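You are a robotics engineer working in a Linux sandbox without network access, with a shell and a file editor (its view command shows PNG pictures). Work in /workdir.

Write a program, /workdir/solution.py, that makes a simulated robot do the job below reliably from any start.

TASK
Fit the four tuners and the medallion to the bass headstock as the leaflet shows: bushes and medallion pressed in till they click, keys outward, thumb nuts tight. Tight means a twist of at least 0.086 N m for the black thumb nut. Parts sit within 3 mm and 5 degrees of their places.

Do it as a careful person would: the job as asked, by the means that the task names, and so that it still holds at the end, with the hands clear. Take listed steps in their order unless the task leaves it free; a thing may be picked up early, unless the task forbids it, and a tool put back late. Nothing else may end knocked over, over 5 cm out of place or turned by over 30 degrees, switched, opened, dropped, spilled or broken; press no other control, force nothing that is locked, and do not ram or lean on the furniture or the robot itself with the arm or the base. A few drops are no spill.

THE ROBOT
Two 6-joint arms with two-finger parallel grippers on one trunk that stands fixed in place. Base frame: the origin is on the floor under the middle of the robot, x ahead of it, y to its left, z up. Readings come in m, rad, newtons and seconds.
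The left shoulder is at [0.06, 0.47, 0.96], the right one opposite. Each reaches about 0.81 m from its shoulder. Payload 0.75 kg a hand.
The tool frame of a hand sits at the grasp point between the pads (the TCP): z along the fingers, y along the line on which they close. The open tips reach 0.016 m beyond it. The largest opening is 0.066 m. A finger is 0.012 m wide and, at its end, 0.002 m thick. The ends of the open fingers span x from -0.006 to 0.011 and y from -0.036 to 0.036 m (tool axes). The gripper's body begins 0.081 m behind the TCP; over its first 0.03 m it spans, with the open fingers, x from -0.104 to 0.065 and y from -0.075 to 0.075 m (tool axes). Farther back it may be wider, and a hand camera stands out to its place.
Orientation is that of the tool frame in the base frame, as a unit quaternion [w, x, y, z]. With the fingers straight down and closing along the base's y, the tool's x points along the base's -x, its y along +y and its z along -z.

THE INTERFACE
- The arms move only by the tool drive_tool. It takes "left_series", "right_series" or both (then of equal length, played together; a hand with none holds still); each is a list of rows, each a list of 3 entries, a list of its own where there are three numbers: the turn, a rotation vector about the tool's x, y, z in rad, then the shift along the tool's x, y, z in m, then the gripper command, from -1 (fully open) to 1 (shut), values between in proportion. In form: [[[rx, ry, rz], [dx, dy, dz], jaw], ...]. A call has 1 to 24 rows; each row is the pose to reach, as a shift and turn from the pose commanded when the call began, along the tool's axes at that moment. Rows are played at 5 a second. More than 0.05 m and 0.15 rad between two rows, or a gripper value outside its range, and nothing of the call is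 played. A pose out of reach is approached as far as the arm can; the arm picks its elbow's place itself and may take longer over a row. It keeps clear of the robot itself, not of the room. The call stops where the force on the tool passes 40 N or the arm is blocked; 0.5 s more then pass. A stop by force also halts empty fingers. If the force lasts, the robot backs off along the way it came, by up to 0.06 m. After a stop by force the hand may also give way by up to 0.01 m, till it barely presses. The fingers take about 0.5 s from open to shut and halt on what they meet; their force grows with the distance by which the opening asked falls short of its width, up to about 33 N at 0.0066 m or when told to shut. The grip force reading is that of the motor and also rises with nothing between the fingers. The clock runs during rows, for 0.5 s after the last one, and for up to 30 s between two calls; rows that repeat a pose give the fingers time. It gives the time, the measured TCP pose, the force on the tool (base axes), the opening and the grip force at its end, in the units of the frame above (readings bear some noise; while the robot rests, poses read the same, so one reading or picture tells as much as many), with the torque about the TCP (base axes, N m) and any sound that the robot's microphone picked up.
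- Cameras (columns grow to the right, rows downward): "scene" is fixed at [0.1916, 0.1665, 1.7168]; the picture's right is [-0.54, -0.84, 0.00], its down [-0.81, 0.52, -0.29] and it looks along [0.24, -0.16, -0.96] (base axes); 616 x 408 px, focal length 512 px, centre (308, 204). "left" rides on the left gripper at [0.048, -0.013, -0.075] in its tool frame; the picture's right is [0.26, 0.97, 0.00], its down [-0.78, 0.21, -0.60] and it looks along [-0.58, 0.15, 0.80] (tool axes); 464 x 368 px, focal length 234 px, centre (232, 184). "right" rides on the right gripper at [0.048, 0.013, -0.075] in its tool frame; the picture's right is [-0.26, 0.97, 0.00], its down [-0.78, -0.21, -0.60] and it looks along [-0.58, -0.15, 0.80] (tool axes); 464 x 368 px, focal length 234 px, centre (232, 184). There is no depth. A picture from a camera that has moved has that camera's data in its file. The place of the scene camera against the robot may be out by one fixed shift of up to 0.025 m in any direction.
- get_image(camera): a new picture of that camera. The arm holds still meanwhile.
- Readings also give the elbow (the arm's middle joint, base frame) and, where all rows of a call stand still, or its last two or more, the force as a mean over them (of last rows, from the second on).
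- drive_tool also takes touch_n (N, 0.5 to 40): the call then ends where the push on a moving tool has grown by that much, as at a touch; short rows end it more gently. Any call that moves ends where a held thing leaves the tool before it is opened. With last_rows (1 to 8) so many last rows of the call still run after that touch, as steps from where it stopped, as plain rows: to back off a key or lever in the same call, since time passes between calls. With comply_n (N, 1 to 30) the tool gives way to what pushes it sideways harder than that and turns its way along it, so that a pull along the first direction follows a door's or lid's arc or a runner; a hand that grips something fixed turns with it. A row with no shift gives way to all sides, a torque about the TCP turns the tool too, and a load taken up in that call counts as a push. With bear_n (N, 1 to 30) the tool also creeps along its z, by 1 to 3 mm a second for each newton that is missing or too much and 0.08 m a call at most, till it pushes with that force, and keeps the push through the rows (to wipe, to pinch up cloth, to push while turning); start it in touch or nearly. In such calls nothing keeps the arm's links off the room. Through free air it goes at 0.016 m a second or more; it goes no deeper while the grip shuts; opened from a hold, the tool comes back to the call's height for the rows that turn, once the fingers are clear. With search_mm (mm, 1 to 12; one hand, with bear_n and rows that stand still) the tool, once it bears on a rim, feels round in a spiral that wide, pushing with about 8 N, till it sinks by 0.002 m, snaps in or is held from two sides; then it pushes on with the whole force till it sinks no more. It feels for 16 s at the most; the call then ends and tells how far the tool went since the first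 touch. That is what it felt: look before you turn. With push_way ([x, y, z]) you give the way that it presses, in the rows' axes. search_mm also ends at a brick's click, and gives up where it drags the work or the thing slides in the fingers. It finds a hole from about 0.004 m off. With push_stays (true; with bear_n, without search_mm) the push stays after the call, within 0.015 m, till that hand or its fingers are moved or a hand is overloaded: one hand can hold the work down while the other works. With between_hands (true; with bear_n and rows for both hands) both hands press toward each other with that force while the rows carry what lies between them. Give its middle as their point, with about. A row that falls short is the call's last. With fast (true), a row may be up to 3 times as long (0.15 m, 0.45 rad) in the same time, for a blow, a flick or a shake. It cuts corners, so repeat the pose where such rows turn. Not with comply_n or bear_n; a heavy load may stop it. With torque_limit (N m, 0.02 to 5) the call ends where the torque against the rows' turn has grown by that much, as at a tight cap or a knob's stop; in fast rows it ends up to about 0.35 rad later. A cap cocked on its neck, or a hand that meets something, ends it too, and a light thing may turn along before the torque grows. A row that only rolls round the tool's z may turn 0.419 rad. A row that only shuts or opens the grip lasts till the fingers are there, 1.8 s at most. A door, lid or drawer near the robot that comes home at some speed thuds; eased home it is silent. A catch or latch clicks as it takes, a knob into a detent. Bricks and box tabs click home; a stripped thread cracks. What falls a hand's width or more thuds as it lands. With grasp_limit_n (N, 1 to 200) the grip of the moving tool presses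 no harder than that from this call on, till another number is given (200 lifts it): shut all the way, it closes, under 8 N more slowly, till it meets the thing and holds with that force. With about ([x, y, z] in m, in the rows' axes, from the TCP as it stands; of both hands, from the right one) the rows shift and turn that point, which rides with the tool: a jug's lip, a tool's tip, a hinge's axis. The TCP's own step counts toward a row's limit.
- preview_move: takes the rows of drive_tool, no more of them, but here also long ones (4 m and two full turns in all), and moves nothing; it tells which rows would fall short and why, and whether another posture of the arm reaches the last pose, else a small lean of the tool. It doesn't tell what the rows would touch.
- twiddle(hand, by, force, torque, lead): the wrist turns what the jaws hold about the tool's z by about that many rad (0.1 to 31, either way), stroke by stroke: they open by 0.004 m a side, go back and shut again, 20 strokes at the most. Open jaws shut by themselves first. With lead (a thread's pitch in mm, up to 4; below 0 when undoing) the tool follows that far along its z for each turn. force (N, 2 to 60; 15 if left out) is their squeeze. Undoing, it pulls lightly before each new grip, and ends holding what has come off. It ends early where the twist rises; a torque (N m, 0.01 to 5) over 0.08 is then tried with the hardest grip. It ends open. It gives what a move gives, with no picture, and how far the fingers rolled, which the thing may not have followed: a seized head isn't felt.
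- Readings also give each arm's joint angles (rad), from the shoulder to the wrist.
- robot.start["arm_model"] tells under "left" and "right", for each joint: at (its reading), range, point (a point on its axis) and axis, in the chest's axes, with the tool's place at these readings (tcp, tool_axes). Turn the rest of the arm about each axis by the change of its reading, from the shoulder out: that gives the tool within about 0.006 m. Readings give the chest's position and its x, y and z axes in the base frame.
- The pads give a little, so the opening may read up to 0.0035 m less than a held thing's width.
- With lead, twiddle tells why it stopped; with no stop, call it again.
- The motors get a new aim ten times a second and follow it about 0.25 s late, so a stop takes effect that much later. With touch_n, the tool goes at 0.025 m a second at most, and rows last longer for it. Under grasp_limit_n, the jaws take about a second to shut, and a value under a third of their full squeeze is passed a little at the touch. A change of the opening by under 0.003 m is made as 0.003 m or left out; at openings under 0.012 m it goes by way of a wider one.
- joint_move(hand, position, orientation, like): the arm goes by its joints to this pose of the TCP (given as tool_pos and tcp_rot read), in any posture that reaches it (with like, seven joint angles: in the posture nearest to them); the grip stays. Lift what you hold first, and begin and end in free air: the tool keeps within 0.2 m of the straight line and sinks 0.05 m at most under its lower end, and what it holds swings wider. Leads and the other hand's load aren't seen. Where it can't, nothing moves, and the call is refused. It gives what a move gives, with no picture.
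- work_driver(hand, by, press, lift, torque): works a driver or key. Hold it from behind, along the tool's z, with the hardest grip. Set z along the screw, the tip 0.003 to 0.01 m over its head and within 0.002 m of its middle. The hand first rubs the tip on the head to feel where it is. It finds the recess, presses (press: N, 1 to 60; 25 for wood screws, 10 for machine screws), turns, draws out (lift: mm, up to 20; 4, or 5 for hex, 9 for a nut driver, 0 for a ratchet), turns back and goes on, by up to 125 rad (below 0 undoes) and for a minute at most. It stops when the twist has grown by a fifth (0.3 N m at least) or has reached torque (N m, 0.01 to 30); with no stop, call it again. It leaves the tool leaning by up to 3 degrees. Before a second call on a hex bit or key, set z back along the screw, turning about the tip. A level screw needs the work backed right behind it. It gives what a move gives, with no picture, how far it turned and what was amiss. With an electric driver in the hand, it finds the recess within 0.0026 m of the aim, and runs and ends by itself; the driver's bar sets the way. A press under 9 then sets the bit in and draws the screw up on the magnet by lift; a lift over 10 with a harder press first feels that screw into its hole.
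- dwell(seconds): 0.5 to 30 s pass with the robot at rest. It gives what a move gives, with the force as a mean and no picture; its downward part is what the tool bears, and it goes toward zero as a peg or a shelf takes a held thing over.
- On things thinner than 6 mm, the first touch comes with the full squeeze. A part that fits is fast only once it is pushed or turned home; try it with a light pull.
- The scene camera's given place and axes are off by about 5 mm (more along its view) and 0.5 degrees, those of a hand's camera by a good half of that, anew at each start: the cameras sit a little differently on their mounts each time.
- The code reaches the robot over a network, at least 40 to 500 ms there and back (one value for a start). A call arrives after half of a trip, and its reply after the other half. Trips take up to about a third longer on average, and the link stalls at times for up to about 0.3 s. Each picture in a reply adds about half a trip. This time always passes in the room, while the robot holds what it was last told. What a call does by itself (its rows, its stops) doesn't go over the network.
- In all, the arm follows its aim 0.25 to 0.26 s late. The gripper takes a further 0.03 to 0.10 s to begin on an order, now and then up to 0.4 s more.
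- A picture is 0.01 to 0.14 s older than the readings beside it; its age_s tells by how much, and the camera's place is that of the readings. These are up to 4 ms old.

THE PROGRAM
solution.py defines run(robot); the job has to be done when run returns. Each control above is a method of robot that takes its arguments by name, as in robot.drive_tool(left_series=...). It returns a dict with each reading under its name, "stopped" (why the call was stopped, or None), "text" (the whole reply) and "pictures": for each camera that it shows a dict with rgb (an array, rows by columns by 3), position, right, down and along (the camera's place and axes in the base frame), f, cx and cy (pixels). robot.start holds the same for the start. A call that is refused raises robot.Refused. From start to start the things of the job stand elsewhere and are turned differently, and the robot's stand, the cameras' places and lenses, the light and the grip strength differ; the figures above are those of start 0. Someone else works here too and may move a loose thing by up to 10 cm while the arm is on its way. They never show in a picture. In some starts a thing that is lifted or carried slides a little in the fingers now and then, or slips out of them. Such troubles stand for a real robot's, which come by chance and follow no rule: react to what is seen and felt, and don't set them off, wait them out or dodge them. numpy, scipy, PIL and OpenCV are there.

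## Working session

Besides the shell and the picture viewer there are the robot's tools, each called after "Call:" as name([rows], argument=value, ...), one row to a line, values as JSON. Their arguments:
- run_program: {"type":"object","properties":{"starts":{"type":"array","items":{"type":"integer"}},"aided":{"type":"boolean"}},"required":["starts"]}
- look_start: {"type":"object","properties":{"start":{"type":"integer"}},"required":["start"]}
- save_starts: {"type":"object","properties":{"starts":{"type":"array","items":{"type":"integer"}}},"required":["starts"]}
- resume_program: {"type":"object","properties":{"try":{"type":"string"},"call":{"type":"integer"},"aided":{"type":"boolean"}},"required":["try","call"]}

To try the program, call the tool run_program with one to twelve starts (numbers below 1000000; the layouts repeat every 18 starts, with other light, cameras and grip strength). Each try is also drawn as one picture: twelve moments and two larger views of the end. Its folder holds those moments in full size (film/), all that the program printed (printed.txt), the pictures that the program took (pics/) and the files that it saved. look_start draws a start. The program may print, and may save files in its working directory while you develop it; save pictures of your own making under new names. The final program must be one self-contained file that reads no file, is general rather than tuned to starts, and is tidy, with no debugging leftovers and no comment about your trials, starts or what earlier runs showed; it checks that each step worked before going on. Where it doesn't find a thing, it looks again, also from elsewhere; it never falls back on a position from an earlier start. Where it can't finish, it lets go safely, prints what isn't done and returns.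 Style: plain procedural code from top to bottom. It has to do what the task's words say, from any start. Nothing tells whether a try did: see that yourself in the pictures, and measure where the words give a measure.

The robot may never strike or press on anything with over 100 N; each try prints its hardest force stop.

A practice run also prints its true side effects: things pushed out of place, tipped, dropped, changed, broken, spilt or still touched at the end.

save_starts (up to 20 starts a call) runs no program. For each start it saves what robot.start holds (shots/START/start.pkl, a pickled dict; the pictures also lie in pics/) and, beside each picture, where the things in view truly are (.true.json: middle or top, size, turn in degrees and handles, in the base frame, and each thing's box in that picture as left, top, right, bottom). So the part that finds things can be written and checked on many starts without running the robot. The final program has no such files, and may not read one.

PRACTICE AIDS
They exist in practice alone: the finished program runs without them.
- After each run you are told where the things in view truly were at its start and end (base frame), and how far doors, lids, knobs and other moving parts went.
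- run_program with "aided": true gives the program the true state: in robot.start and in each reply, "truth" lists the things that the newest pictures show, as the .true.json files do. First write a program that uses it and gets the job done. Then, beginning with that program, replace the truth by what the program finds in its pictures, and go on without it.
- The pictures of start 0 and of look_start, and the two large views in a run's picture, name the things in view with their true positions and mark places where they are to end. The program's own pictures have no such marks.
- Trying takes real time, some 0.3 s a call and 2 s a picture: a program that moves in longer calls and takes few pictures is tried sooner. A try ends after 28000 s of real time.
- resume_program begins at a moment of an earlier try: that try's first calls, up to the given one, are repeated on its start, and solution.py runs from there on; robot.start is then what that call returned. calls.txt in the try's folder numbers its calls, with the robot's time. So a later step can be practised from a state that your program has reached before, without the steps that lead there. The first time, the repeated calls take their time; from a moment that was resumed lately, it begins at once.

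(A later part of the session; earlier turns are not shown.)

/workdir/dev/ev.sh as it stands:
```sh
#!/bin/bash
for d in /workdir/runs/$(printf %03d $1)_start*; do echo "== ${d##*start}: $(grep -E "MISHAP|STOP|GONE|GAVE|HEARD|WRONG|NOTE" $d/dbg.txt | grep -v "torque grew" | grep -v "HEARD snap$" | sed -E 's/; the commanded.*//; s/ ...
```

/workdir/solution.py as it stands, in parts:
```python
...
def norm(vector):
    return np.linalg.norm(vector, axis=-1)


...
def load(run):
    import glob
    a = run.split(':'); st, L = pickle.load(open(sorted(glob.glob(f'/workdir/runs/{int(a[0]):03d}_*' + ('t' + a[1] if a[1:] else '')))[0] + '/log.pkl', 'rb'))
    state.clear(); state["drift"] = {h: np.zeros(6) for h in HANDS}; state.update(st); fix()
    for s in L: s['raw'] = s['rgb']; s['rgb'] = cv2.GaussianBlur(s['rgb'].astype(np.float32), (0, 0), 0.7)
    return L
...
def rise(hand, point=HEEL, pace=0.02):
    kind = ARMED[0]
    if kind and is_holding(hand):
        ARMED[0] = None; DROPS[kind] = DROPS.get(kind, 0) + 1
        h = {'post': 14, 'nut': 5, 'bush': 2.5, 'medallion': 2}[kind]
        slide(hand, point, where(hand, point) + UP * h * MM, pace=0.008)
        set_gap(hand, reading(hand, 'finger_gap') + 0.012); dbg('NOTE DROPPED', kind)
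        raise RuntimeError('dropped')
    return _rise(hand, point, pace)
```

Call:
run_program(starts=[167,169,179,180,181,182], aided=true)

```text
start 167: the program ran to its end; ended at 2536 s after 1594 calls; force stops 0; side effects: none; picture: runs/081_start167/film.png
truly, at the start (base frame, m): tuner plate middle [0.449, 0.16, 0.746], turned -105.0 degrees; geared string post middle [0.441, -0.069, 0.769], turned -90.0 degrees; tuner plate middle [0.372, 0.328, 0.746], turned -75.0 degrees; geared string post middle [0.441, -0.123, 0.769], turned -90.0 degrees; tuner plate middle [0.568, 0.216, 0.746], turned -83.0 degrees; geared string post middle [0.441, -0.177, 0.769], turned -90.0 degrees; tuner plate middle [0.503, 0.332, 0.746], turned -78.0 degrees; geared string post middle [0.441, -0.231, 0.769], turned -90.0 degrees; brass bush middle [0.361, 0.18, 0.757], turned -90.0 degrees; black thumb nut middle [0.361, -0.07, 0.766], turned -90.0 degrees; brass bush middle [0.361, 0.13, 0.757], turned -90.0 degrees; black thumb nut middle [0.361, -0.12, 0.766], turned -90.0 degrees; brass bush middle [0.361, 0.08, 0.757], turned -90.0 degrees; black thumb nut middle [0.361, -0.17, 0.766], turned -90.0 degrees; brass bush middle [0.361, 0.03, 0.757], turned -90.0 degrees; black thumb nut middle [0.361, -0.22, 0.766], turned -90.0 degrees
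truly, at the end (base frame, m): tuner plate middle [0.578, 0.018, 0.79], turned 90.0 degrees; geared string post middle [0.512, 0.108, 0.772], turned -81.0 degrees; tuner plate middle [0.578, 0.088, 0.79], turned 90.0 degrees; tuner plate middle [0.487, 0.039, 0.79], turned -90.0 degrees; geared string post middle [0.512, 0.038, 0.772], turned -80.0 degrees; tuner plate middle [0.487, 0.109, 0.79], turned -90.0 degrees; geared string post middle [0.554, 0.018, 0.772], turned -84.0 degrees; black thumb nut middle [0.554, 0.111, 0.796], turned -54.0 degrees; black thumb nut middle [0.512, 0.085, 0.796], turned -70.0 degrees; black thumb nut middle [0.554, 0.041, 0.796], turned -138.0 degrees; brass bush middle [0.554, 0.018, 0.78], turned -77.0 degrees; black thumb nut middle [0.512, 0.015, 0.796], turned -83.0 degrees; black wound coil middle [0.527, 0.478, 0.746], turned -94.0 degrees; cream wound coil middle [0.587, 0.478, 0.746], turned -87.0 degrees
Trouble with a bush: dropped
Trouble with a bush: dropped
Trouble with a post: dropped
Trouble with a post: dropped
All parts are at their seats.

start 169: the program ran to its end; ended at 2778 s after 1650 calls; force stops 0; side effects: none; picture: runs/081_start169/film.png
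truly, at the start (base frame, m): tuner plate middle [0.465, 0.181, 0.746], turned -120.0 degrees; geared string post middle [0.441, -0.069, 0.769], turned -90.0 degrees; tuner plate middle [0.447, 0.325, 0.746], turned -121.0 degrees; geared string post middle [0.441, -0.123, 0.769], turned -90.0 degrees; tuner plate middle [0.573, 0.219, 0.746], turned -92.0 degrees; geared string post middle [0.441, -0.177, 0.769], turned -90.0 degrees; tuner plate middle [0.607, 0.351, 0.746], turned -84.0 degrees; geared string post middle [0.441, -0.231, 0.769], turned -90.0 degrees; brass bush middle [0.352, 0.193, 0.757], turned -78.0 degrees; black thumb nut middle [0.361, -0.07, 0.766], turned -90.0 degrees; brass bush middle [0.368, 0.143, 0.757], turned -92.0 degrees; black thumb nut middle [0.361, -0.12, 0.766], turned -90.0 degrees; brass bush middle [0.361, 0.08, 0.757], turned -90.0 degrees; black thumb nut middle [0.361, -0.17, 0.766], turned -90.0 degrees; brass bush middle [0.361, 0.03, 0.757], turned -90.0 degrees; black thumb nut middle [0.361, -0.22, 0.766], turned -90.0 degrees
truly, at the end (base frame, m): tuner plate middle [0.578, 0.017, 0.79], turned 89.0 degrees; geared string post middle [0.512, 0.108, 0.772], turned -76.0 degrees; tuner plate middle [0.578, 0.087, 0.79], turned 90.0 degrees; geared string post middle [0.554, 0.088, 0.772], turned -65.0 degrees; tuner plate middle [0.487, 0.039, 0.79], turned -90.0 degrees; geared string post middle [0.512, 0.038, 0.772], turned -80.0 degrees; tuner plate middle [0.488, 0.108, 0.79], turned -90.0 degrees; geared string post middle [0.554, 0.018, 0.772], turned -83.0 degrees; black thumb nut middle [0.554, 0.111, 0.796], turned -66.0 degrees; black thumb nut middle [0.512, 0.085, 0.796], turned -62.0 degrees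; black thumb nut middle [0.554, 0.041, 0.796], turned -61.0 degrees; brass bush middle [0.554, 0.018, 0.78], turned -79.0 degrees; black thumb nut middle [0.512, 0.015, 0.796], turned -80.0 degrees; round blue medallion middle [0.533, -0.024, 0.783], turned -100.0 degrees; steel pole piece middle [0.371, 0.555, 0.755], turned -90.0 degrees; cream wound coil middle [0.587, 0.478, 0.746], turned -87.0 degrees
Trouble with a bush: dropped
Trouble with a post: dropped
Trouble with a post: dropped
Trouble with a medallion: dropped
Trouble with a medallion: dropped
All parts are at their seats.

start 179: the program ran to its end; ended at 2538 s after 1776 calls; force stops 0; side effects: none; picture: runs/081_start179/film.png
truly, at the start (base frame, m): tuner plate middle [0.469, 0.22, 0.746], turned -76.0 degrees; geared string post middle [0.441, -0.069, 0.769], turned -90.0 degrees; tuner plate middle [0.468, 0.348, 0.746], turned -73.0 degrees; geared string post middle [0.441, -0.123, 0.769], turned -90.0 degrees; tuner plate middle [0.581, 0.215, 0.746], turned -95.0 degrees; geared string post middle [0.441, -0.177, 0.769], turned -90.0 degrees; tuner plate middle [0.704, 0.24, 0.746], turned -69.0 degrees; geared string post middle [0.441, -0.231, 0.769], turned -90.0 degrees; brass bush middle [0.365, 0.165, 0.757], turned -96.0 degrees; black thumb nut middle [0.361, -0.07, 0.766], turned -90.0 degrees; brass bush middle [0.361, 0.13, 0.757], turned -90.0 degrees; black thumb nut middle [0.361, -0.12, 0.766], turned -90.0 degrees; brass bush middle [0.361, 0.08, 0.757], turned -90.0 degrees; black thumb nut middle [0.361, -0.17, 0.766], turned -90.0 degrees; brass bush middle [0.361, 0.03, 0.757], turned -90.0 degrees; black thumb nut middle [0.361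, -0.22, 0.766], turned -90.0 degrees
truly, at the end (base frame, m): tuner plate middle [0.578, 0.018, 0.79], turned 89.0 degrees; geared string post middle [0.512, 0.108, 0.772], turned -73.0 degrees; tuner plate middle [0.578, 0.087, 0.79], turned 91.0 degrees; geared string post middle [0.554, 0.088, 0.772], turned -65.0 degrees; tuner plate middle [0.487, 0.108, 0.79], turned -89.0 degrees; geared string post middle [0.512, 0.038, 0.772], turned -79.0 degrees; tuner plate middle [0.488, 0.039, 0.79], turned -90.0 degrees; geared string post middle [0.554, 0.018, 0.772], turned -77.0 degrees; black thumb nut middle [0.554, 0.111, 0.796], turned -48.0 degrees; black thumb nut middle [0.512, 0.085, 0.796], turned -93.0 degrees; black thumb nut middle [0.554, 0.041, 0.796], turned -76.0 degrees; brass bush middle [0.554, 0.018, 0.78], turned -75.0 degrees; black thumb nut middle [0.512, 0.015, 0.796], turned -93.0 degrees; cream wound coil middle [0.587, 0.478, 0.746], turned -87.0 degrees; tuner leaflet middle [0.722, -0.061, 0.873], turned -89.0 degrees
Trouble with a bush: dropped
Trouble with a bush: dropped
Trouble with a nut: dropped
Trouble with a nut: dropped
Trouble with a post: dropped
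Trouble with a post: dropped
Trouble with a post: stopped in row 10 (left hand): the held thing left the tool; the commanded pose is now the measured one
Trouble with a medallion: dropped
All parts are at their seats.

start 180: the program ran to its end; ended at 2416 s after 1636 calls; force stops 0; side effects: none; picture: runs/081_start180/film.png
truly, at the start (base frame, m): tuner plate middle [0.455, 0.162, 0.746], turned -78.0 degrees; geared string post middle [0.441, -0.069, 0.769], turned -90.0 degrees; tuner plate middle [0.424, 0.283, 0.746], turned -104.0 degrees; geared string post middle [0.441, -0.123, 0.769], turned -90.0 degrees; tuner plate middle [0.573, 0.181, 0.746], turned -75.0 degrees; geared string post middle [0.441, -0.177, 0.769], turned -90.0 degrees; tuner plate middle [0.565, 0.317, 0.746], turned -90.0 degrees; geared string post middle [0.441, -0.231, 0.769], turned -90.0 degrees; brass bush middle [0.361, 0.18, 0.757], turned -90.0 degrees; black thumb nut middle [0.361, -0.07, 0.766], turned -90.0 degrees; brass bush middle [0.371, 0.114, 0.757], turned -92.0 degrees; black thumb nut middle [0.361, -0.12, 0.766], turned -90.0 degrees; brass bush middle [0.35, 0.067, 0.757], turned -94.0 degrees; black thumb nut middle [0.361, -0.17, 0.766], turned -90.0 degrees; brass bush middle [0.361, 0.03, 0.757], turned -90.0 degrees; black thumb nut middle [0.361, -0.22, 0.766], turned -90.0 degrees
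truly, at the end (base frame, m): tuner plate middle [0.578, 0.017, 0.79], turned 90.0 degrees; geared string post middle [0.512, 0.108, 0.772], turned -74.0 degrees; tuner plate middle [0.578, 0.087, 0.79], turned 90.0 degrees; tuner plate middle [0.487, 0.039, 0.79], turned -90.0 degrees; geared string post middle [0.512, 0.038, 0.772], turned -77.0 degrees; tuner plate middle [0.487, 0.109, 0.79], turned -90.0 degrees; geared string post middle [0.554, 0.018, 0.772], turned -80.0 degrees; black thumb nut middle [0.512, 0.085, 0.796], turned -79.0 degrees; black thumb nut middle [0.512, 0.015, 0.796], turned -97.0 degrees; red jumper middle [0.461, 0.484, 0.748], turned -78.0 degrees; black wound coil middle [0.527, 0.478, 0.746], turned -94.0 degrees; cream wound coil middle [0.587, 0.478, 0.746], turned -87.0 degrees
Trouble with a nut: dropped
Trouble with a nut: dropped
Trouble with a post: dropped
Trouble with a post: dropped
Trouble with a medallion: dropped
All parts are at their seats.

start 181: the program ran to its end; ended at 2899 s after 1994 calls; force stops 1, the hardest at 40 N; side effects: none; picture: runs/081_start181/film.png
truly, at the start (base frame, m): tuner plate middle [0.461, 0.142, 0.746], turned -88.0 degrees; geared string post middle [0.441, -0.069, 0.769], turned -90.0 degrees; tuner plate middle [0.433, 0.295, 0.746], turned -68.0 degrees; geared string post middle [0.441, -0.123, 0.769], turned -90.0 degrees; tuner plate middle [0.568, 0.176, 0.746], turned -80.0 degrees; geared string post middle [0.441, -0.177, 0.769], turned -90.0 degrees; tuner plate middle [0.571, 0.329, 0.746], turned -76.0 degrees; geared string post middle [0.441, -0.231, 0.769], turned -90.0 degrees; brass bush middle [0.361, 0.18, 0.757], turned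 -91.0 degrees; black thumb nut middle [0.361, -0.07, 0.766], turned -90.0 degrees; brass bush middle [0.361, 0.13, 0.757], turned -90.0 degrees; black thumb nut middle [0.361, -0.12, 0.766], turned -90.0 degrees; brass bush middle [0.35, 0.097, 0.757], turned -88.0 degrees; black thumb nut middle [0.361, -0.17, 0.766], turned -90.0 degrees; brass bush middle [0.361, 0.03, 0.757], turned -90.0 degrees; black thumb nut middle [0.361, -0.22, 0.766], turned -90.0 degrees
truly, at the end (base frame, m): tuner plate middle [0.578, 0.017, 0.79], turned 90.0 degrees; geared string post middle [0.512, 0.108, 0.772], turned -69.0 degrees; tuner plate middle [0.578, 0.088, 0.79], turned 90.0 degrees; tuner plate middle [0.488, 0.038, 0.79], turned -89.0 degrees; geared string post middle [0.512, 0.038, 0.772], turned -79.0 degrees; tuner plate middle [0.488, 0.108, 0.79], turned -90.0 degrees; geared string post middle [0.554, 0.018, 0.772], turned -81.0 degrees; black thumb nut middle [0.512, 0.015, 0.796], turned -135.0 degrees; black thumb nut middle [0.512, 0.085, 0.796], turned -87.0 degrees; round blue medallion middle [0.533, -0.024, 0.783], turned -103.0 degrees; black wound coil middle [0.527, 0.478, 0.746], turned -94.0 degrees; cream wound coil middle [0.587, 0.478, 0.746], turned -87.0 degrees; tuner leaflet middle [0.726, 0.055, 0.873], turned -90.0 degrees
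Trouble with a bush: dropped
Trouble with a bush: dropped
Trouble with a plate: the plate has been moved
Trouble with a nut: dropped
Trouble with a nut: dropped
Trouble with a post: dropped
Trouble with a post: dropped
Trouble with a medallion: dropped
All parts are at their seats.

start 182: the program ran to its end; ended at 2298 s after 1594 calls; force stops 1, the hardest at 40 N; side effects: none; picture: runs/081_start182/film.png
truly, at the start (base frame, m): tuner plate middle [0.46, 0.117, 0.746], turned -120.0 degrees; geared string post middle [0.441, -0.069, 0.769], turned -90.0 degrees; tuner plate middle [0.453, 0.282, 0.746], turned -59.0 degrees; geared string post middle [0.441, -0.123, 0.769], turned -90.0 degrees; tuner plate middle [0.574, 0.203, 0.746], turned -89.0 degrees; geared string post middle [0.441, -0.177, 0.769], turned -90.0 degrees; tuner plate middle [0.614, 0.334, 0.746], turned -62.0 degrees; geared string post middle [0.441, -0.231, 0.769], turned -90.0 degrees; brass bush middle [0.361, 0.18, 0.757], turned -90.0 degrees; black thumb nut middle [0.361, -0.07, 0.766], turned -90.0 degrees; brass bush middle [0.354, 0.115, 0.757], turned -93.0 degrees; black thumb nut middle [0.361, -0.12, 0.766], turned -90.0 degrees; brass bush middle [0.361, 0.08, 0.757], turned -90.0 degrees; black thumb nut middle [0.361, -0.17, 0.766], turned -90.0 degrees; brass bush middle [0.361, 0.03, 0.757], turned -90.0 degrees; black thumb nut middle [0.361, -0.22, 0.766], turned -90.0 degrees
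truly, at the end (base frame, m): tuner plate middle [0.578, 0.018, 0.79], turned 90.0 degrees; geared string post middle [0.512, 0.108, 0.772], turned -78.0 degrees; tuner plate middle [0.578, 0.088, 0.79], turned 90.0 degrees; geared string post middle [0.554, 0.088, 0.772], turned -70.0 degrees; tuner plate middle [0.487, 0.039, 0.79], turned -90.0 degrees; geared string post middle [0.512, 0.038, 0.772], turned -82.0 degrees; tuner plate middle [0.488, 0.108, 0.79], turned -90.0 degrees; geared string post middle [0.554, 0.018, 0.772], turned -79.0 degrees; black thumb nut middle [0.554, 0.111, 0.796], turned -61.0 degrees; black thumb nut middle [0.512, 0.085, 0.796], turned -76.0 degrees; black thumb nut middle [0.554, 0.041, 0.796], turned -86.0 degrees; brass bush middle [0.554, 0.018, 0.78], turned -73.0 degrees; black thumb nut middle [0.512, 0.015, 0.796], turned -122.0 degrees; round blue medallion middle [0.533, -0.024, 0.783], turned -100.0 degrees; black wound coil middle [0.527, 0.478, 0.746], turned -94.0 degrees; cream wound coil middle [0.587, 0.478, 0.746], turned -87.0 degrees
Trouble with a bush: dropped
Trouble with a post: dropped
Trouble with a medallion: dropped
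All parts are at their seats.
```

```bash
cd /workdir; dev/ev.sh 81 14 | sed 's/MISHAP dropped|//g; s/NOTE DROPPED/D/g'; python dev/final.py; cp solution.py dev/final_082.py; md5sum solution.py; for s in 180 181; do echo == $s; grep -E "CHECKPOINT|FETCH nut|NOTE|GONE|placed nut|MISHAP" runs/081_start$s/dbg.txt | awk '/CHECKPOINT nut/{f=1} /CHECKPOINT post/{f=0} f' | cut -c1-90; done
```

```text
== 167: 155 D bush|155 163 NOTE askew|171 NOTE square False|225 D bush|225 233 NOTE askew|241 NOTE square False|1453 D post|1453 1476 D post|1476 
== 169: 86 D bush|86 94 NOTE askew|101 NOTE square False|1383 D post|1383 1408 D post|1408 1545 D medallion|1545 1553 NOTE askew|1560 NOTE square False|1579 D medallion|1579 
== 179: 87 D bush|87 95 NOTE askew|102 NOTE square False|122 D bush|122 130 NOTE askew|135 NOTE square False|874 D nut|874 882 NOTE askew|889 NOTE square False|908 D nut|908 
== 180: 626 D nut|626 634 NOTE askew|641 NOTE square False|661 D nut|661 669 NOTE askew|675 NOTE square False|1268 D post|1268 1291 D post|1291 1460 HEARD pop|1549 D medallion|
== 181: 88 D bush|88 96 NOTE askew|103 NOTE square False|161 D bush|161 169 NOTE askew|180 NOTE square False|337 STOP row 2 (left): 40 N |619 MISHAP the plate has been moved|740 D nut|740 748 NOTE askew|757 NOTE square False|
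== 182: 161 D bush|161 169 NOTE askew|178 NOTE square False|412 STOP row 2 (left): 40 N |589 GONE plate [0.61 0.2 0.74]|1382 D post|1382 1514 D medallion|1514 1522 NOTE askew|1535 NOTE square False|
unused {'run'} lines 1905 long []
70c08fd44ef60949cd2a91010e028585  solution.py
== 180
600 818s CHECKPOINT nut
614 842s FETCH nut left lean 18
626 856s NOTE DROPPED nut
626 856s MISHAP dropped
634 864s NOTE askew
641 873s NOTE square False
650 882s FETCH nut left lean 18
661 894s NOTE DROPPED nut
661 894s MISHAP dropped
669 902s NOTE askew
675 910s NOTE square False
684 919s FETCH nut left lean 18
819 1158s CHECKPOINT nut
833 1180s FETCH nut left lean 26
976 1425s CHECKPOINT nut
990 1448s FETCH nut left lean 41
1107 1667s CHECKPOINT nut
1122 1689s FETCH nut right lean 26
== 181
717 978s CHECKPOINT nut
731 1001s FETCH nut left lean 18
740 1011s NOTE DROPPED nut
740 1011s MISHAP dropped
748 1019s NOTE askew
757 1031s NOTE square False
766 1040s GONE nut [ 0.37 -0.06  0.78]
773 1046s FETCH nut left lean 26
947 1330s CHECKPOINT nut
962 1353s FETCH nut left lean 41
975 1369s NOTE DROPPED nut
975 1369s MISHAP dropped
983 1377s NOTE askew
990 1386s NOTE square False
999 1396s FETCH nut left lean 42
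1128 1627s CHECKPOINT nut
1143 1649s FETCH nut right lean 46
1318 1941s CHECKPOINT nut
1422 2072s NOTE took 16.4 0.0166
1477 2152s NOTE took 16.4 0.0167
```

```bash
cd /workdir/dev; cat > /tmp/t.py <<'EOF'
import pickle,numpy as np
G={'bush':[(.512,.108,.780),(.512,.038,.780),(.554,.088,.780),(.554,.018,.780)],'nut':[(.554,.111,.796),(.554,.041,.796),(.512,.085,.796),(.512,.015,.796)],'post':[(.512,.108,.772),(.512,.038,.772),(.554,.088,.772),(.554,.018,.772)],'medallion':[(.533,-.024,.783)]}
for s in (167,169,179,180,181,182):
    st,L=pickle.load(open(f'/workdir/runs/081_start{s}/log.pkl','rb')); o=[]
    for k,P in G.items():
        r=[]
        for p in P:
            seen=[(x['n'],t) for x in L for t in x['truth'] or [] if k in t['name'] and np.linalg.norm(np.subtract(t['centre'],p)[:2])<0.008]
            n,t=seen[-1]; r.append(f"{np.linalg.norm(np.subtract(t['centre'],p))*1e3:.0f}/{t['tilt']:.0f}")
        o.append(k+' '+' '.join(r))
    print(s,' | '.join(o))
EOF
python /tmp/t.py; cd ..; md5sum solution.py; diff dev/final_080.py solution.py
```

```text
70c08fd44ef60949cd2a91010e028585  solution.py
945a946,956
> def lean_between(hand, pose, seat):
>     return max(lean_for(hand, spot_on(pose)), lean_for(hand, spot_on(state["head"], *seat)))
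> 
> 
> def is_short_of(kind, seat, count):
>     """Whether fewer plates than count are known, or no round part that one hand can take all the way to a seat."""
>     if kind == "plate":
>         return len(state["loose"][kind]) < count
>     return all(lean_between(hand, pose, seat) > 48.5 * DEG for pose in state["loose"][kind] for hand in HANDS)
> 
> 
948,949c959
<     count = len(SEATS[kind]) - SEATS[kind].index(seat) if kind == "plate" else 1
<     start = spot_on(state["head"])
---
>     count, start = len(SEATS[kind]) - SEATS[kind].index(seat), spot_on(state["head"])
951c961
<         if len(state["loose"][kind]) < count:
---
>         if is_short_of(kind, seat, count):
953c963
<         if len(state["loose"][kind]) < count and kind == "plate":
---
>         if kind == "plate" and is_short_of(kind, seat, count):
959,960c969
<         hand = min([PLATE_HAND] if kind == "plate" else HANDS,
<                    key=lambda hand: max(lean_for(hand, start), lean_for(hand, spot_on(state["head"], *seat))))
---
>         hand = PLATE_HAND if kind == "plate" else min(HANDS, key=lambda hand: lean_between(hand, pose, seat))
1126a1136
>     """Takes a round part to a seat. Till it is there it stays on the list, since one that slips may drop straight back."""
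1133,1135c1143,1146
<     else:
<         held = grasp_round(hand, kind, pose, spot_on(state["head"], *seat))
<     insert(hand, kind, held, seat, RIMS[kind], DEPTHS[kind])
---
>         return insert(hand, kind, held, seat, RIMS[kind], DEPTHS[kind])
>     state["loose"][kind].append(pose)
>     insert(hand, kind, grasp_round(hand, kind, pose, spot_on(state["head"], *seat)), seat, RIMS[kind], DEPTHS[kind])
>     state["loose"][kind].pop()Traceback (most recent call last):
  File "/tmp/t.py", line 9, in <module>
    n,t=seen[-1]; r.append(f"{np.linalg.norm(np.subtract(t['centre'],p))*1e3:.0f}/{t['tilt']:.0f}")
        ~~~~^^^^
IndexError: list index out of range
```

Call:
run_program(starts=[183,184,185,186,187,188,189,190,191,192,193,194])

```text
start 183: the program ran to its end; ended at 2171 s after 1496 calls; force stops 0; side effects: none; picture: runs/082_start183/film.png
truly, at the start (base frame, m): tuner plate middle [0.456, 0.178, 0.746], turned -79.0 degrees; geared string post middle [0.441, -0.069, 0.769], turned -90.0 degrees; tuner plate middle [0.464, 0.287, 0.746], turned -81.0 degrees; geared string post middle [0.441, -0.123, 0.769], turned -90.0 degrees; tuner plate middle [0.58, 0.207, 0.746], turned -89.0 degrees; geared string post middle [0.441, -0.177, 0.769], turned -90.0 degrees; tuner plate middle [0.685, 0.312, 0.746], turned -72.0 degrees; geared string post middle [0.441, -0.231, 0.769], turned -90.0 degrees; brass bush middle [0.354, 0.195, 0.757], turned -90.0 degrees; black thumb nut middle [0.361, -0.07, 0.766], turned -90.0 degrees; brass bush middle [0.358, 0.155, 0.757], turned -105.0 degrees; black thumb nut middle [0.361, -0.12, 0.766], turned -90.0 degrees; brass bush middle [0.363, 0.112, 0.757], turned -89.0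 degrees; black thumb nut middle [0.361, -0.17, 0.766], turned -90.0 degrees; brass bush middle [0.355, 0.048, 0.757], turned -86.0 degrees; black thumb nut middle [0.361, -0.22, 0.766], turned -90.0 degrees
truly, at the end (base frame, m): tuner plate middle [0.578, 0.018, 0.79], turned 90.0 degrees; geared string post middle [0.512, 0.108, 0.772], turned -68.0 degrees; tuner plate middle [0.578, 0.087, 0.79], turned 90.0 degrees; geared string post middle [0.554, 0.088, 0.772], turned -66.0 degrees; tuner plate middle [0.488, 0.109, 0.79], turned -90.0 degrees; geared string post middle [0.512, 0.038, 0.772], turned -81.0 degrees; tuner plate middle [0.488, 0.038, 0.79], turned -91.0 degrees; geared string post middle [0.554, 0.018, 0.772], turned -79.0 degrees; black thumb nut middle [0.512, 0.085, 0.796], turned -65.0 degrees; black thumb nut middle [0.554, 0.041, 0.796], turned -106.0 degrees; brass bush middle [0.554, 0.018, 0.78], turned -74.0 degrees; black thumb nut middle [0.512, 0.015, 0.796], turned -120.0 degrees; round blue medallion middle [0.533, -0.024, 0.783], turned -102.0 degrees
All parts are at their seats.

start 184: the program ran to its end; ended at 2538 s after 1453 calls; force stops 0; side effects: none; picture: runs/082_start184/film.png
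truly, at the start (base frame, m): tuner plate middle [0.46, 0.17, 0.746], turned -61.0 degrees; geared string post middle [0.441, -0.069, 0.769], turned -90.0 degrees; tuner plate middle [0.473, 0.305, 0.746], turned -94.0 degrees; geared string post middle [0.441, -0.123, 0.769], turned -90.0 degrees; tuner plate middle [0.576, 0.202, 0.746], turned -76.0 degrees; geared string post middle [0.441, -0.177, 0.769], turned -90.0 degrees; tuner plate middle [0.614, 0.349, 0.746], turned -57.0 degrees; geared string post middle [0.441, -0.231, 0.769], turned -90.0 degrees; brass bush middle [0.349, 0.189, 0.757], turned -89.0 degrees; black thumb nut middle [0.361, -0.07, 0.766], turned -90.0 degrees; brass bush middle [0.361, 0.13, 0.757], turned -90.0 degrees; black thumb nut middle [0.361, -0.12, 0.766], turned -90.0 degrees; brass bush middle [0.365, 0.096, 0.757], turned -93.0 degrees; black thumb nut middle [0.361, -0.17, 0.766], turned -90.0 degrees; brass bush middle [0.361, 0.03, 0.757], turned -90.0 degrees; black thumb nut middle [0.361, -0.22, 0.766], turned -90.0 degrees
truly, at the end (base frame, m): tuner plate middle [0.578, 0.018, 0.79], turned 89.0 degrees; geared string post middle [0.512, 0.108, 0.772], turned -69.0 degrees; tuner plate middle [0.578, 0.087, 0.79], turned 90.0 degrees; geared string post middle [0.554, 0.088, 0.772], turned -73.0 degrees; tuner plate middle [0.487, 0.039, 0.79], turned -90.0 degrees; geared string post middle [0.512, 0.038, 0.772], turned -82.0 degrees; tuner plate middle [0.488, 0.108, 0.79], turned -90.0 degrees; geared string post middle [0.554, 0.018, 0.772], turned -71.0 degrees; black thumb nut middle [0.554, 0.111, 0.796], turned -79.0 degrees; black thumb nut middle [0.512, 0.085, 0.796], turned -67.0 degrees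; black thumb nut middle [0.554, 0.041, 0.796], turned -68.0 degrees; brass bush middle [0.554, 0.018, 0.78], turned -77.0 degrees; black thumb nut middle [0.512, 0.015, 0.796], turned -82.0 degrees; round blue medallion middle [0.533, -0.024, 0.783], turned -90.0 degrees; red jumper middle [0.461, 0.484, 0.748], turned -78.0 degrees; steel pole piece middle [0.371, 0.513, 0.755], turned -90.0 degrees
Trouble with a nut: stopped in row 1 (right hand): the held thing left the tool; the commanded pose is now the measured one
Trouble with a post: stopped in row 5 (left hand): the held thing left the tool; the commanded pose is now the measured one
All parts are at their seats.

start 185: the program ran to its end; ended at 2198 s after 1512 calls; force stops 0; side effects: none; picture: runs/082_start185/film.png
truly, at the start (base frame, m): tuner plate middle [0.449, 0.16, 0.746], turned -105.0 degrees; geared string post middle [0.441, -0.069, 0.769], turned -90.0 degrees; tuner plate middle [0.371, 0.328, 0.746], turned -75.0 degrees; geared string post middle [0.441, -0.123, 0.769], turned -90.0 degrees; tuner plate middle [0.567, 0.216, 0.746], turned -83.0 degrees; geared string post middle [0.441, -0.177, 0.769], turned -90.0 degrees; tuner plate middle [0.503, 0.332, 0.746], turned -78.0 degrees; geared string post middle [0.441, -0.231, 0.769], turned -90.0 degrees; brass bush middle [0.361, 0.18, 0.757], turned -90.0 degrees; black thumb nut middle [0.361, -0.07, 0.766], turned -90.0 degrees; brass bush middle [0.361, 0.13, 0.757], turned -90.0 degrees; black thumb nut middle [0.361, -0.12, 0.766], turned -90.0 degrees; brass bush middle [0.361, 0.08, 0.757], turned -90.0 degrees; black thumb nut middle [0.361, -0.17, 0.766], turned -90.0 degrees; brass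 bush middle [0.361, 0.03, 0.757], turned -90.0 degrees; black thumb nut middle [0.361, -0.22, 0.766], turned -90.0 degrees
truly, at the end (base frame, m): tuner plate middle [0.578, 0.087, 0.79], turned 90.0 degrees; geared string post middle [0.512, 0.108, 0.772], turned -60.0 degrees; tuner plate middle [0.578, 0.018, 0.79], turned 90.0 degrees; geared string post middle [0.554, 0.088, 0.772], turned -66.0 degrees; tuner plate middle [0.487, 0.039, 0.79], turned -89.0 degrees; geared string post middle [0.512, 0.038, 0.772], turned -86.0 degrees; tuner plate middle [0.488, 0.109, 0.79], turned -90.0 degrees; geared string post middle [0.554, 0.018, 0.772], turned -80.0 degrees; black thumb nut middle [0.554, 0.111, 0.796], turned -66.0 degrees; black thumb nut middle [0.512, 0.085, 0.796], turned -77.0 degrees; black thumb nut middle [0.554, 0.041, 0.796], turned -88.0 degrees; brass bush middle [0.554, 0.018, 0.78], turned -74.0 degrees; black thumb nut middle [0.512, 0.015, 0.796], turned -82.0 degrees; round blue medallion middle [0.533, -0.024, 0.783], turned -104.0 degrees; red jumper middle [0.461, 0.484, 0.748], turned -78.0 degrees; steel pole piece middle [0.371, 0.513, 0.755], turned -90.0 degrees
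Trouble with a plate: the plate has been moved
All parts are at their seats.

start 186: the program ran to its end; ended at 2205 s after 1447 calls; force stops 0; side effects: none; picture: runs/082_start186/film.png
truly, at the start (base frame, m): tuner plate middle [0.462, 0.142, 0.746], turned -95.0 degrees; geared string post middle [0.441, -0.069, 0.769], turned -90.0 degrees; tuner plate middle [0.449, 0.31, 0.746], turned -96.0 degrees; geared string post middle [0.441, -0.123, 0.769], turned -90.0 degrees; tuner plate middle [0.578, 0.179, 0.746], turned -77.0 degrees; geared string post middle [0.441, -0.177, 0.769], turned -90.0 degrees; tuner plate middle [0.561, 0.315, 0.746], turned -62.0 degrees; geared string post middle [0.441, -0.231, 0.769], turned -90.0 degrees; brass bush middle [0.352, 0.163, 0.757], turned -88.0 degrees; black thumb nut middle [0.361, -0.07, 0.766], turned -90.0 degrees; brass bush middle [0.362, 0.129, 0.757], turned -84.0 degrees; black thumb nut middle [0.361, -0.12, 0.766], turned -90.0 degrees; brass bush middle [0.361, 0.08, 0.757], turned -90.0 degrees; black thumb nut middle [0.361, -0.17, 0.766], turned -90.0 degrees; brass bush middle [0.361, 0.03, 0.757], turned -90.0 degrees; black thumb nut middle [0.361, -0.22, 0.766], turned -90.0 degrees
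truly, at the end (base frame, m): tuner plate middle [0.578, 0.017, 0.79], turned 89.0 degrees; tuner plate middle [0.578, 0.087, 0.79], turned 90.0 degrees; geared string post middle [0.554, 0.088, 0.772], turned -68.0 degrees; tuner plate middle [0.488, 0.039, 0.79], turned -90.0 degrees; geared string post middle [0.512, 0.038, 0.772], turned -77.0 degrees; tuner plate middle [0.488, 0.109, 0.79], turned -90.0 degrees; geared string post middle [0.554, 0.018, 0.772], turned -75.0 degrees; black thumb nut middle [0.554, 0.111, 0.796], turned -63.0 degrees; black thumb nut middle [0.512, 0.085, 0.796], turned -76.0 degrees; black thumb nut middle [0.554, 0.041, 0.796], turned -64.0 degrees; brass bush middle [0.554, 0.018, 0.78], turned -78.0 degrees; black thumb nut middle [0.512, 0.015, 0.796], turned -83.0 degrees
Trouble with a plate: the plate has been moved
All parts are at their seats.

start 187: the program ran to its end; ended at 2340 s after 1529 calls; force stops 0; side effects: none; picture: runs/082_start187/film.png
truly, at the start (base frame, m): tuner plate middle [0.465, 0.181, 0.746], turned -120.0 degrees; geared string post middle [0.441, -0.069, 0.769], turned -90.0 degrees; tuner plate middle [0.446, 0.326, 0.746], turned -121.0 degrees; geared string post middle [0.441, -0.123, 0.769], turned -90.0 degrees; tuner plate middle [0.573, 0.22, 0.746], turned -92.0 degrees; geared string post middle [0.441, -0.177, 0.769], turned -90.0 degrees; tuner plate middle [0.607, 0.351, 0.746], turned -84.0 degrees; geared string post middle [0.441, -0.231, 0.769], turned -90.0 degrees; brass bush middle [0.352, 0.193, 0.757], turned -78.0 degrees; black thumb nut middle [0.361, -0.07, 0.766], turned -90.0 degrees; brass bush middle [0.368, 0.143, 0.757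], turned -92.0 degrees; black thumb nut middle [0.361, -0.12, 0.766], turned -90.0 degrees; brass bush middle [0.361, 0.08, 0.757], turned -90.0 degrees; black thumb nut middle [0.361, -0.17, 0.766], turned -90.0 degrees; brass bush middle [0.361, 0.03, 0.757], turned -90.0 degrees; black thumb nut middle [0.361, -0.22, 0.766], turned -90.0 degrees
truly, at the end (base frame, m): tuner plate middle [0.578, 0.018, 0.79], turned 90.0 degrees; geared string post middle [0.512, 0.108, 0.772], turned -79.0 degrees; tuner plate middle [0.578, 0.087, 0.79], turned 90.0 degrees; geared string post middle [0.554, 0.088, 0.772], turned -65.0 degrees; tuner plate middle [0.488, 0.038, 0.79], turned -91.0 degrees; geared string post middle [0.512, 0.038, 0.772], turned -72.0 degrees; tuner plate middle [0.488, 0.108, 0.79], turned -90.0 degrees; geared string post middle [0.554, 0.018, 0.772], turned -85.0 degrees; black thumb nut middle [0.554, 0.111, 0.796], turned -53.0 degrees; black thumb nut middle [0.512, 0.085, 0.796], turned -92.0 degrees; black thumb nut middle [0.554, 0.041, 0.796], turned -62.0 degrees; brass bush middle [0.554, 0.018, 0.78], turned -72.0 degrees; black thumb nut middle [0.512, 0.015, 0.796], turned -110.0 degrees; round blue medallion middle [0.533, -0.024, 0.783], turned -102.0 degrees
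Trouble with a post: stopped in row 5 (left hand): the held thing left the tool; the commanded pose is now the measured one
Trouble with a post: stopped in row 6 (left hand): the held thing left the tool; the commanded pose is now the measured one
All parts are at their seats.

start 188: the program ran to its end; ended at 2519 s after 1471 calls; force stops 0; side effects: none; picture: runs/082_start188/film.png
truly, at the start (base frame, m): tuner plate middle [0.454, 0.121, 0.746], turned -86.0 degrees; geared string post middle [0.441, -0.069, 0.769], turned -90.0 degrees; tuner plate middle [0.47, 0.325, 0.746], turned -85.0 degrees; geared string post middle [0.441, -0.123, 0.769], turned -90.0 degrees; tuner plate middle [0.569, 0.184, 0.746], turned -78.0 degrees; geared string post middle [0.441, -0.177, 0.769], turned -90.0 degrees; tuner plate middle [0.58, 0.338, 0.746], turned -94.0 degrees; geared string post middle [0.441, -0.231, 0.769], turned -90.0 degrees; brass bush middle [0.361, 0.18, 0.757], turned -90.0 degrees; black thumb nut middle [0.361, -0.07, 0.766], turned -90.0 degrees; brass bush middle [0.36, 0.115, 0.757], turned -75.0 degrees; black thumb nut middle [0.361, -0.12, 0.766], turned -90.0 degrees; brass bush middle [0.361, 0.08, 0.757], turned -90.0 degrees; black thumb nut middle [0.361, -0.17, 0.766], turned -90.0 degrees; brass bush middle [0.355, 0.015, 0.757], turned -95.0 degrees; black thumb nut middle [0.361, -0.22, 0.766], turned -90.0 degrees
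truly, at the end (base frame, m): tuner plate middle [0.578, 0.018, 0.79], turned 90.0 degrees; geared string post middle [0.512, 0.108, 0.772], turned -69.0 degrees; tuner plate middle [0.579, 0.088, 0.79], turned 90.0 degrees; geared string post middle [0.554, 0.088, 0.772], turned -69.0 degrees; tuner plate middle [0.488, 0.039, 0.79], turned -91.0 degrees; geared string post middle [0.512, 0.038, 0.772], turned -79.0 degrees; tuner plate middle [0.487, 0.109, 0.79], turned -89.0 degrees; geared string post middle [0.554, 0.018, 0.772], turned -73.0 degrees; black thumb nut middle [0.554, 0.111, 0.796], turned -69.0 degrees; black thumb nut middle [0.512, 0.085, 0.796], turned -83.0 degrees; black thumb nut middle [0.554, 0.041, 0.796], turned -64.0 degrees; brass bush middle [0.554, 0.018, 0.78], turned -82.0 degrees; black thumb nut middle [0.512, 0.015, 0.796], turned -95.0 degrees; round blue medallion middle [0.533, -0.024, 0.783], turned -101.0 degrees; black wound coil middle [0.527, 0.478, 0.746], turned -94.0 degrees; cream wound coil middle [0.587, 0.478, 0.746], turned -87.0 degrees
All parts are at their seats.

start 189: the program ran to its end; ended at 2199 s after 1475 calls; force stops 1, the hardest at 40 N; side effects: none; picture: runs/082_start189/film.png
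truly, at the start (base frame, m): tuner plate middle [0.446, 0.148, 0.746], turned -73.0 degrees; geared string post middle [0.441, -0.069, 0.769], turned -90.0 degrees; tuner plate middle [0.445, 0.299, 0.746], turned -90.0 degrees; geared string post middle [0.441, -0.123, 0.769], turned -90.0 degrees; tuner plate middle [0.558, 0.193, 0.746], turned -92.0 degrees; geared string post middle [0.441, -0.177, 0.769], turned -90.0 degrees; tuner plate middle [0.58, 0.336, 0.746], turned -101.0 degrees; geared string post middle [0.441, -0.231, 0.769], turned -90.0 degrees; brass bush middle [0.361, 0.18, 0.757], turned -90.0 degrees; black thumb nut middle [0.361, -0.07, 0.766], turned -90.0 degrees; brass bush middle [0.361, 0.13, 0.757], turned -90.0 degrees; black thumb nut middle [0.361, -0.12, 0.766], turned -90.0 degrees; brass bush middle [0.361, 0.08, 0.757], turned -90.0 degrees; black thumb nut middle [0.361, -0.17, 0.766], turned -90.0 degrees; brass bush middle [0.361, 0.03, 0.757], turned -90.0 degrees; black thumb nut middle [0.361, -0.22, 0.766], turned -90.0 degrees
truly, at the end (base frame, m): tuner plate middle [0.578, 0.018, 0.79], turned 90.0 degrees; geared string post middle [0.512, 0.108, 0.772], turned -72.0 degrees; tuner plate middle [0.578, 0.088, 0.79], turned 90.0 degrees; geared string post middle [0.554, 0.088, 0.772], turned -66.0 degrees; tuner plate middle [0.487, 0.039, 0.79], turned -90.0 degrees; geared string post middle [0.512, 0.038, 0.772], turned -72.0 degrees; tuner plate middle [0.487, 0.109, 0.79], turned -90.0 degrees; geared string post middle [0.554, 0.018, 0.772], turned -76.0 degrees; black thumb nut middle [0.554, 0.111, 0.796], turned -74.0 degrees; black thumb nut middle [0.512, 0.085, 0.796], turned -94.0 degrees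; black thumb nut middle [0.554, 0.041, 0.796], turned -62.0 degrees; brass bush middle [0.554, 0.018, 0.78], turned -80.0 degrees; black thumb nut middle [0.512, 0.015, 0.796], turned -81.0 degrees; red jumper middle [0.461, 0.484, 0.748], turned -78.0 degrees; black wound coil middle [0.527, 0.478, 0.746], turned -94.0 degrees; cream wound coil middle [0.587, 0.478, 0.746], turned -87.0 degrees
All parts are at their seats.

start 190: the program ran to its end; ended at 2613 s after 1653 calls; force stops 0; side effects: none; picture: runs/082_start190/film.png
truly, at the start (base frame, m): tuner plate middle [0.452, 0.125, 0.746], turned -86.0 degrees; geared string post middle [0.441, -0.069, 0.769], turned -90.0 degrees; tuner plate middle [0.443, 0.311, 0.746], turned -107.0 degrees; geared string post middle [0.441, -0.123, 0.769], turned -90.0 degrees; tuner plate middle [0.557, 0.203, 0.746], turned -80.0 degrees; geared string post middle [0.441, -0.177, 0.769], turned -90.0 degrees; tuner plate middle [0.583, 0.347, 0.746], turned -77.0 degrees; geared string post middle [0.441, -0.231, 0.769], turned -90.0 degrees; brass bush middle [0.361, 0.18, 0.757], turned -90.0 degrees; black thumb nut middle [0.361, -0.07, 0.766], turned -90.0 degrees; brass bush middle [0.361, 0.13, 0.757], turned -86.0 degrees; black thumb nut middle [0.361, -0.12, 0.766], turned -90.0 degrees; brass bush middle [0.361, 0.08, 0.757], turned -90.0 degrees; black thumb nut middle [0.361, -0.17, 0.766], turned -90.0 degrees; brass bush middle [0.354, 0.045, 0.757], turned -94.0 degrees; black thumb nut middle [0.361, -0.22, 0.766], turned -90.0 degrees
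truly, at the end (base frame, m): tuner plate middle [0.578, 0.017, 0.79], turned 89.0 degrees; geared string post middle [0.512, 0.108, 0.772], turned -74.0 degrees; tuner plate middle [0.578, 0.088, 0.79], turned 90.0 degrees; geared string post middle [0.554, 0.088, 0.772], turned -70.0 degrees; tuner plate middle [0.488, 0.039, 0.79], turned -90.0 degrees; geared string post middle [0.512, 0.038, 0.772], turned -81.0 degrees; tuner plate middle [0.487, 0.109, 0.79], turned -90.0 degrees; geared string post middle [0.554, 0.018, 0.772], turned -80.0 degrees; black thumb nut middle [0.554, 0.111, 0.796], turned -55.0 degrees; black thumb nut middle [0.512, 0.085, 0.796], turned -62.0 degrees; black thumb nut middle [0.554, 0.041, 0.796], turned -53.0 degrees; brass bush middle [0.554, 0.018, 0.78], turned -81.0 degrees; black thumb nut middle [0.512, 0.015, 0.796], turned -97.0 degrees; round blue medallion middle [0.533, -0.024, 0.783], turned -100.0 degrees; red jumper middle [0.461, 0.484, 0.748], turned -78.0 degrees; steel pole piece middle [0.371, 0.513, 0.755], turned -90.0 degrees
All parts are at their seats.

start 191: the program ran to its end; ended at 2487 s after 1471 calls; force stops 0; side effects: none; picture: runs/082_start191/film.png
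truly, at the start (base frame, m): tuner plate middle [0.465, 0.171, 0.746], turned -104.0 degrees; geared string post middle [0.441, -0.069, 0.769], turned -90.0 degrees; tuner plate middle [0.407, 0.273, 0.746], turned -95.0 degrees; geared string post middle [0.441, -0.123, 0.769], turned -90.0 degrees; tuner plate middle [0.576, 0.194, 0.746], turned -84.0 degrees; geared string post middle [0.441, -0.177, 0.769], turned -90.0 degrees; tuner plate middle [0.569, 0.319, 0.746], turned -63.0 degrees; geared string post middle [0.441, -0.231, 0.769], turned -90.0 degrees; brass bush middle [0.352, 0.166, 0.757], turned -80.0 degrees; black thumb nut middle [0.361, -0.07, 0.766], turned -90.0 degrees; brass bush middle [0.361, 0.13, 0.757], turned -90.0 degrees; black thumb nut middle [0.361, -0.12, 0.766], turned -90.0 degrees; brass bush middle [0.361, 0.08, 0.757], turned -90.0 degrees; black thumb nut middle [0.361, -0.17, 0.766], turned -90.0 degrees; brass bush middle [0.373, 0.016, 0.757], turned -89.0 degrees; black thumb nut middle [0.361, -0.22, 0.766], turned -90.0 degrees
truly, at the end (base frame, m): tuner plate middle [0.579, 0.017, 0.79], turned 91.0 degrees; tuner plate middle [0.578, 0.087, 0.79], turned 89.0 degrees; geared string post middle [0.554, 0.088, 0.772], turned -68.0 degrees; tuner plate middle [0.488, 0.038, 0.79], turned -90.0 degrees; geared string post middle [0.512, 0.038, 0.772], turned -77.0 degrees; tuner plate middle [0.487, 0.109, 0.79], turned -89.0 degrees; geared string post middle [0.554, 0.018, 0.772], turned -78.0 degrees; black thumb nut middle [0.554, 0.111, 0.796], turned -51.0 degrees; black thumb nut middle [0.512, 0.085, 0.796], turned -78.0 degrees; black thumb nut middle [0.554, 0.041, 0.796], turned -65.0 degrees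; brass bush middle [0.554, 0.018, 0.78], turned -73.0 degrees; black thumb nut middle [0.512, 0.015, 0.796], turned -94.0 degrees; black wound coil middle [0.527, 0.478, 0.746], turned -94.0 degrees; cream wound coil middle [0.587, 0.478, 0.746], turned -87.0 degrees
All parts are at their seats.

start 192: the program ran to its end; ended at 2449 s after 1569 calls; force stops 0; side effects: none; picture: runs/082_start192/film.png
truly, at the start (base frame, m): tuner plate middle [0.451, 0.163, 0.746], turned -77.0 degrees; geared string post middle [0.441, -0.069, 0.769], turned -90.0 degrees; tuner plate middle [0.407, 0.343, 0.746], turned -111.0 degrees; geared string post middle [0.441, -0.123, 0.769], turned -90.0 degrees; tuner plate middle [0.553, 0.22, 0.746], turned -89.0 degrees; geared string post middle [0.441, -0.177, 0.769], turned -90.0 degrees; tuner plate middle [0.67, 0.317, 0.746], turned -89.0 degrees; geared string post middle [0.441, -0.231, 0.769], turned -90.0 degrees; brass bush middle [0.369, 0.166, 0.757], turned -97.0 degrees; black thumb nut middle [0.361, -0.07, 0.766], turned -90.0 degrees; brass bush middle [0.361, 0.13, 0.757], turned -90.0 degrees; black thumb nut middle [0.361, -0.12, 0.766], turned -90.0 degrees; brass bush middle [0.35, 0.093, 0.757], turned -88.0 degrees; black thumb nut middle [0.361, -0.17, 0.766], turned -90.0 degrees; brass bush middle [0.372, 0.048, 0.757], turned -89.0 degrees; black thumb nut middle [0.361, -0.22, 0.766], turned -90.0 degrees
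truly, at the end (base frame, m): tuner plate middle [0.578, 0.017, 0.79], turned 90.0 degrees; geared string post middle [0.512, 0.108, 0.772], turned -74.0 degrees; tuner plate middle [0.578, 0.088, 0.79], turned 90.0 degrees; geared string post middle [0.554, 0.088, 0.772], turned -69.0 degrees; tuner plate middle [0.488, 0.108, 0.79], turned -90.0 degrees; geared string post middle [0.512, 0.038, 0.772], turned -75.0 degrees; tuner plate middle [0.488, 0.038, 0.79], turned -89.0 degrees; geared string post middle [0.554, 0.018, 0.772], turned -85.0 degrees; black thumb nut middle [0.554, 0.111, 0.796], turned -86.0 degrees; black thumb nut middle [0.512, 0.085, 0.796], turned -77.0 degrees; black thumb nut middle [0.554, 0.041, 0.796], turned -77.0 degrees; brass bush middle [0.554, 0.018, 0.78], turned -76.0 degrees; black thumb nut middle [0.512, 0.015, 0.796], turned -85.0 degrees; round blue medallion middle [0.533, -0.024, 0.783], turned -104.0 degrees; tuner leaflet middle [0.714, -0.05, 0.873], turned -83.0 degrees
All parts are at their seats.

start 193: the program ran to its end; ended at 2386 s after 1527 calls; force stops 0; side effects: none; picture: runs/082_start193/film.png
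truly, at the start (base frame, m): tuner plate middle [0.47, 0.202, 0.746], turned -87.0 degrees; geared string post middle [0.441, -0.069, 0.769], turned -90.0 degrees; tuner plate middle [0.452, 0.328, 0.746], turned -127.0 degrees; geared string post middle [0.441, -0.123, 0.769], turned -90.0 degrees; tuner plate middle [0.571, 0.21, 0.746], turned -89.0 degrees; geared string post middle [0.441, -0.177, 0.769], turned -90.0 degrees; tuner plate middle [0.697, 0.293, 0.746], turned -102.0 degrees; geared string post middle [0.441, -0.231, 0.769], turned -90.0 degrees; brass bush middle [0.361, 0.179, 0.757], turned -95.0 degrees; black thumb nut middle [0.361, -0.07, 0.766], turned -90.0 degrees; brass bush middle [0.355, 0.115, 0.757], turned -86.0 degrees; black thumb nut middle [0.361, -0.12, 0.766], turned -90.0 degrees; brass bush middle [0.361, 0.08, 0.757], turned -90.0 degrees; black thumb nut middle [0.361, -0.17, 0.766], turned -90.0 degrees; brass bush middle [0.361, 0.03, 0.757], turned -90.0 degrees; black thumb nut middle [0.361, -0.22, 0.766], turned -90.0 degrees
truly, at the end (base frame, m): tuner plate middle [0.578, 0.017, 0.79], turned 90.0 degrees; geared string post middle [0.512, 0.108, 0.772], turned -73.0 degrees; tuner plate middle [0.578, 0.087, 0.79], turned 90.0 degrees; geared string post middle [0.554, 0.088, 0.772], turned -71.0 degrees; tuner plate middle [0.488, 0.107, 0.79], turned -88.0 degrees; geared string post middle [0.512, 0.038, 0.772], turned -79.0 degrees; tuner plate middle [0.488, 0.038, 0.79], turned -90.0 degrees; geared string post middle [0.554, 0.018, 0.772], turned -82.0 degrees; black thumb nut middle [0.554, 0.111, 0.796], turned -87.0 degrees; black thumb nut middle [0.512, 0.085, 0.796], turned -89.0 degrees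; black thumb nut middle [0.554, 0.041, 0.796], turned -117.0 degrees; brass bush middle [0.554, 0.018, 0.78], turned -80.0 degrees; black thumb nut middle [0.512, 0.015, 0.796], turned -95.0 degrees; round blue medallion middle [0.533, -0.024, 0.783], turned -99.0 degrees; red jumper middle [0.461, 0.484, 0.748], turned -78.0 degrees; steel pole piece middle [0.371, 0.513, 0.755], turned -90.0 degrees
All parts are at their seats.

start 194: the program ran to its end; ended at 2565 s after 1603 calls; force stops 0; side effects: none; picture: runs/082_start194/film.png
truly, at the start (base frame, m): tuner plate middle [0.461, 0.171, 0.746], turned -117.0 degrees; geared string post middle [0.441, -0.069, 0.769], turned -90.0 degrees; tuner plate middle [0.409, 0.295, 0.746], turned -127.0 degrees; geared string post middle [0.441, -0.123, 0.769], turned -90.0 degrees; tuner plate middle [0.59, 0.203, 0.746], turned -87.0 degrees; geared string post middle [0.441, -0.177, 0.769], turned -90.0 degrees; tuner plate middle [0.697, 0.299, 0.746], turned -47.0 degrees; geared string post middle [0.441, -0.231, 0.769], turned -90.0 degrees; brass bush middle [0.358, 0.165, 0.757], turned -92.0 degrees; black thumb nut middle [0.361, -0.07, 0.766], turned -90.0 degrees; brass bush middle [0.368, 0.115, 0.757], turned -98.0 degrees; black thumb nut middle [0.361, -0.12, 0.766], turned -90.0 degrees; brass bush middle [0.361, 0.08, 0.757], turned -90.0 degrees; black thumb nut middle [0.361, -0.17, 0.766], turned -90.0 degrees; brass bush middle [0.353, 0.016, 0.757], turned -89.0 degrees; black thumb nut middle [0.361, -0.22, 0.766], turned -90.0 degrees
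truly, at the end (base frame, m): tuner plate middle [0.578, 0.016, 0.79], turned 88.0 degrees; geared string post middle [0.512, 0.108, 0.772], turned -84.0 degrees; tuner plate middle [0.578, 0.087, 0.79], turned 90.0 degrees; geared string post middle [0.554, 0.088, 0.772], turned -73.0 degrees; tuner plate middle [0.488, 0.109, 0.79], turned -90.0 degrees; geared string post middle [0.512, 0.038, 0.772], turned -78.0 degrees; tuner plate middle [0.487, 0.039, 0.79], turned -90.0 degrees; geared string post middle [0.554, 0.018, 0.772], turned -82.0 degrees; black thumb nut middle [0.554, 0.111, 0.796], turned -68.0 degrees; black thumb nut middle [0.512, 0.085, 0.796], turned -66.0 degrees; black thumb nut middle [0.554, 0.041, 0.796], turned -81.0 degrees; brass bush middle [0.554, 0.018, 0.78], turned -67.0 degrees; black thumb nut middle [0.512, 0.015, 0.796], turned -106.0 degrees; tuner leaflet middle [0.712, -0.062, 0.873], turned -87.0 degrees
Trouble with a plate: stopped in row 5 (left hand): the held thing left the tool; the commanded pose is now the measured one
All parts are at their seats.
```

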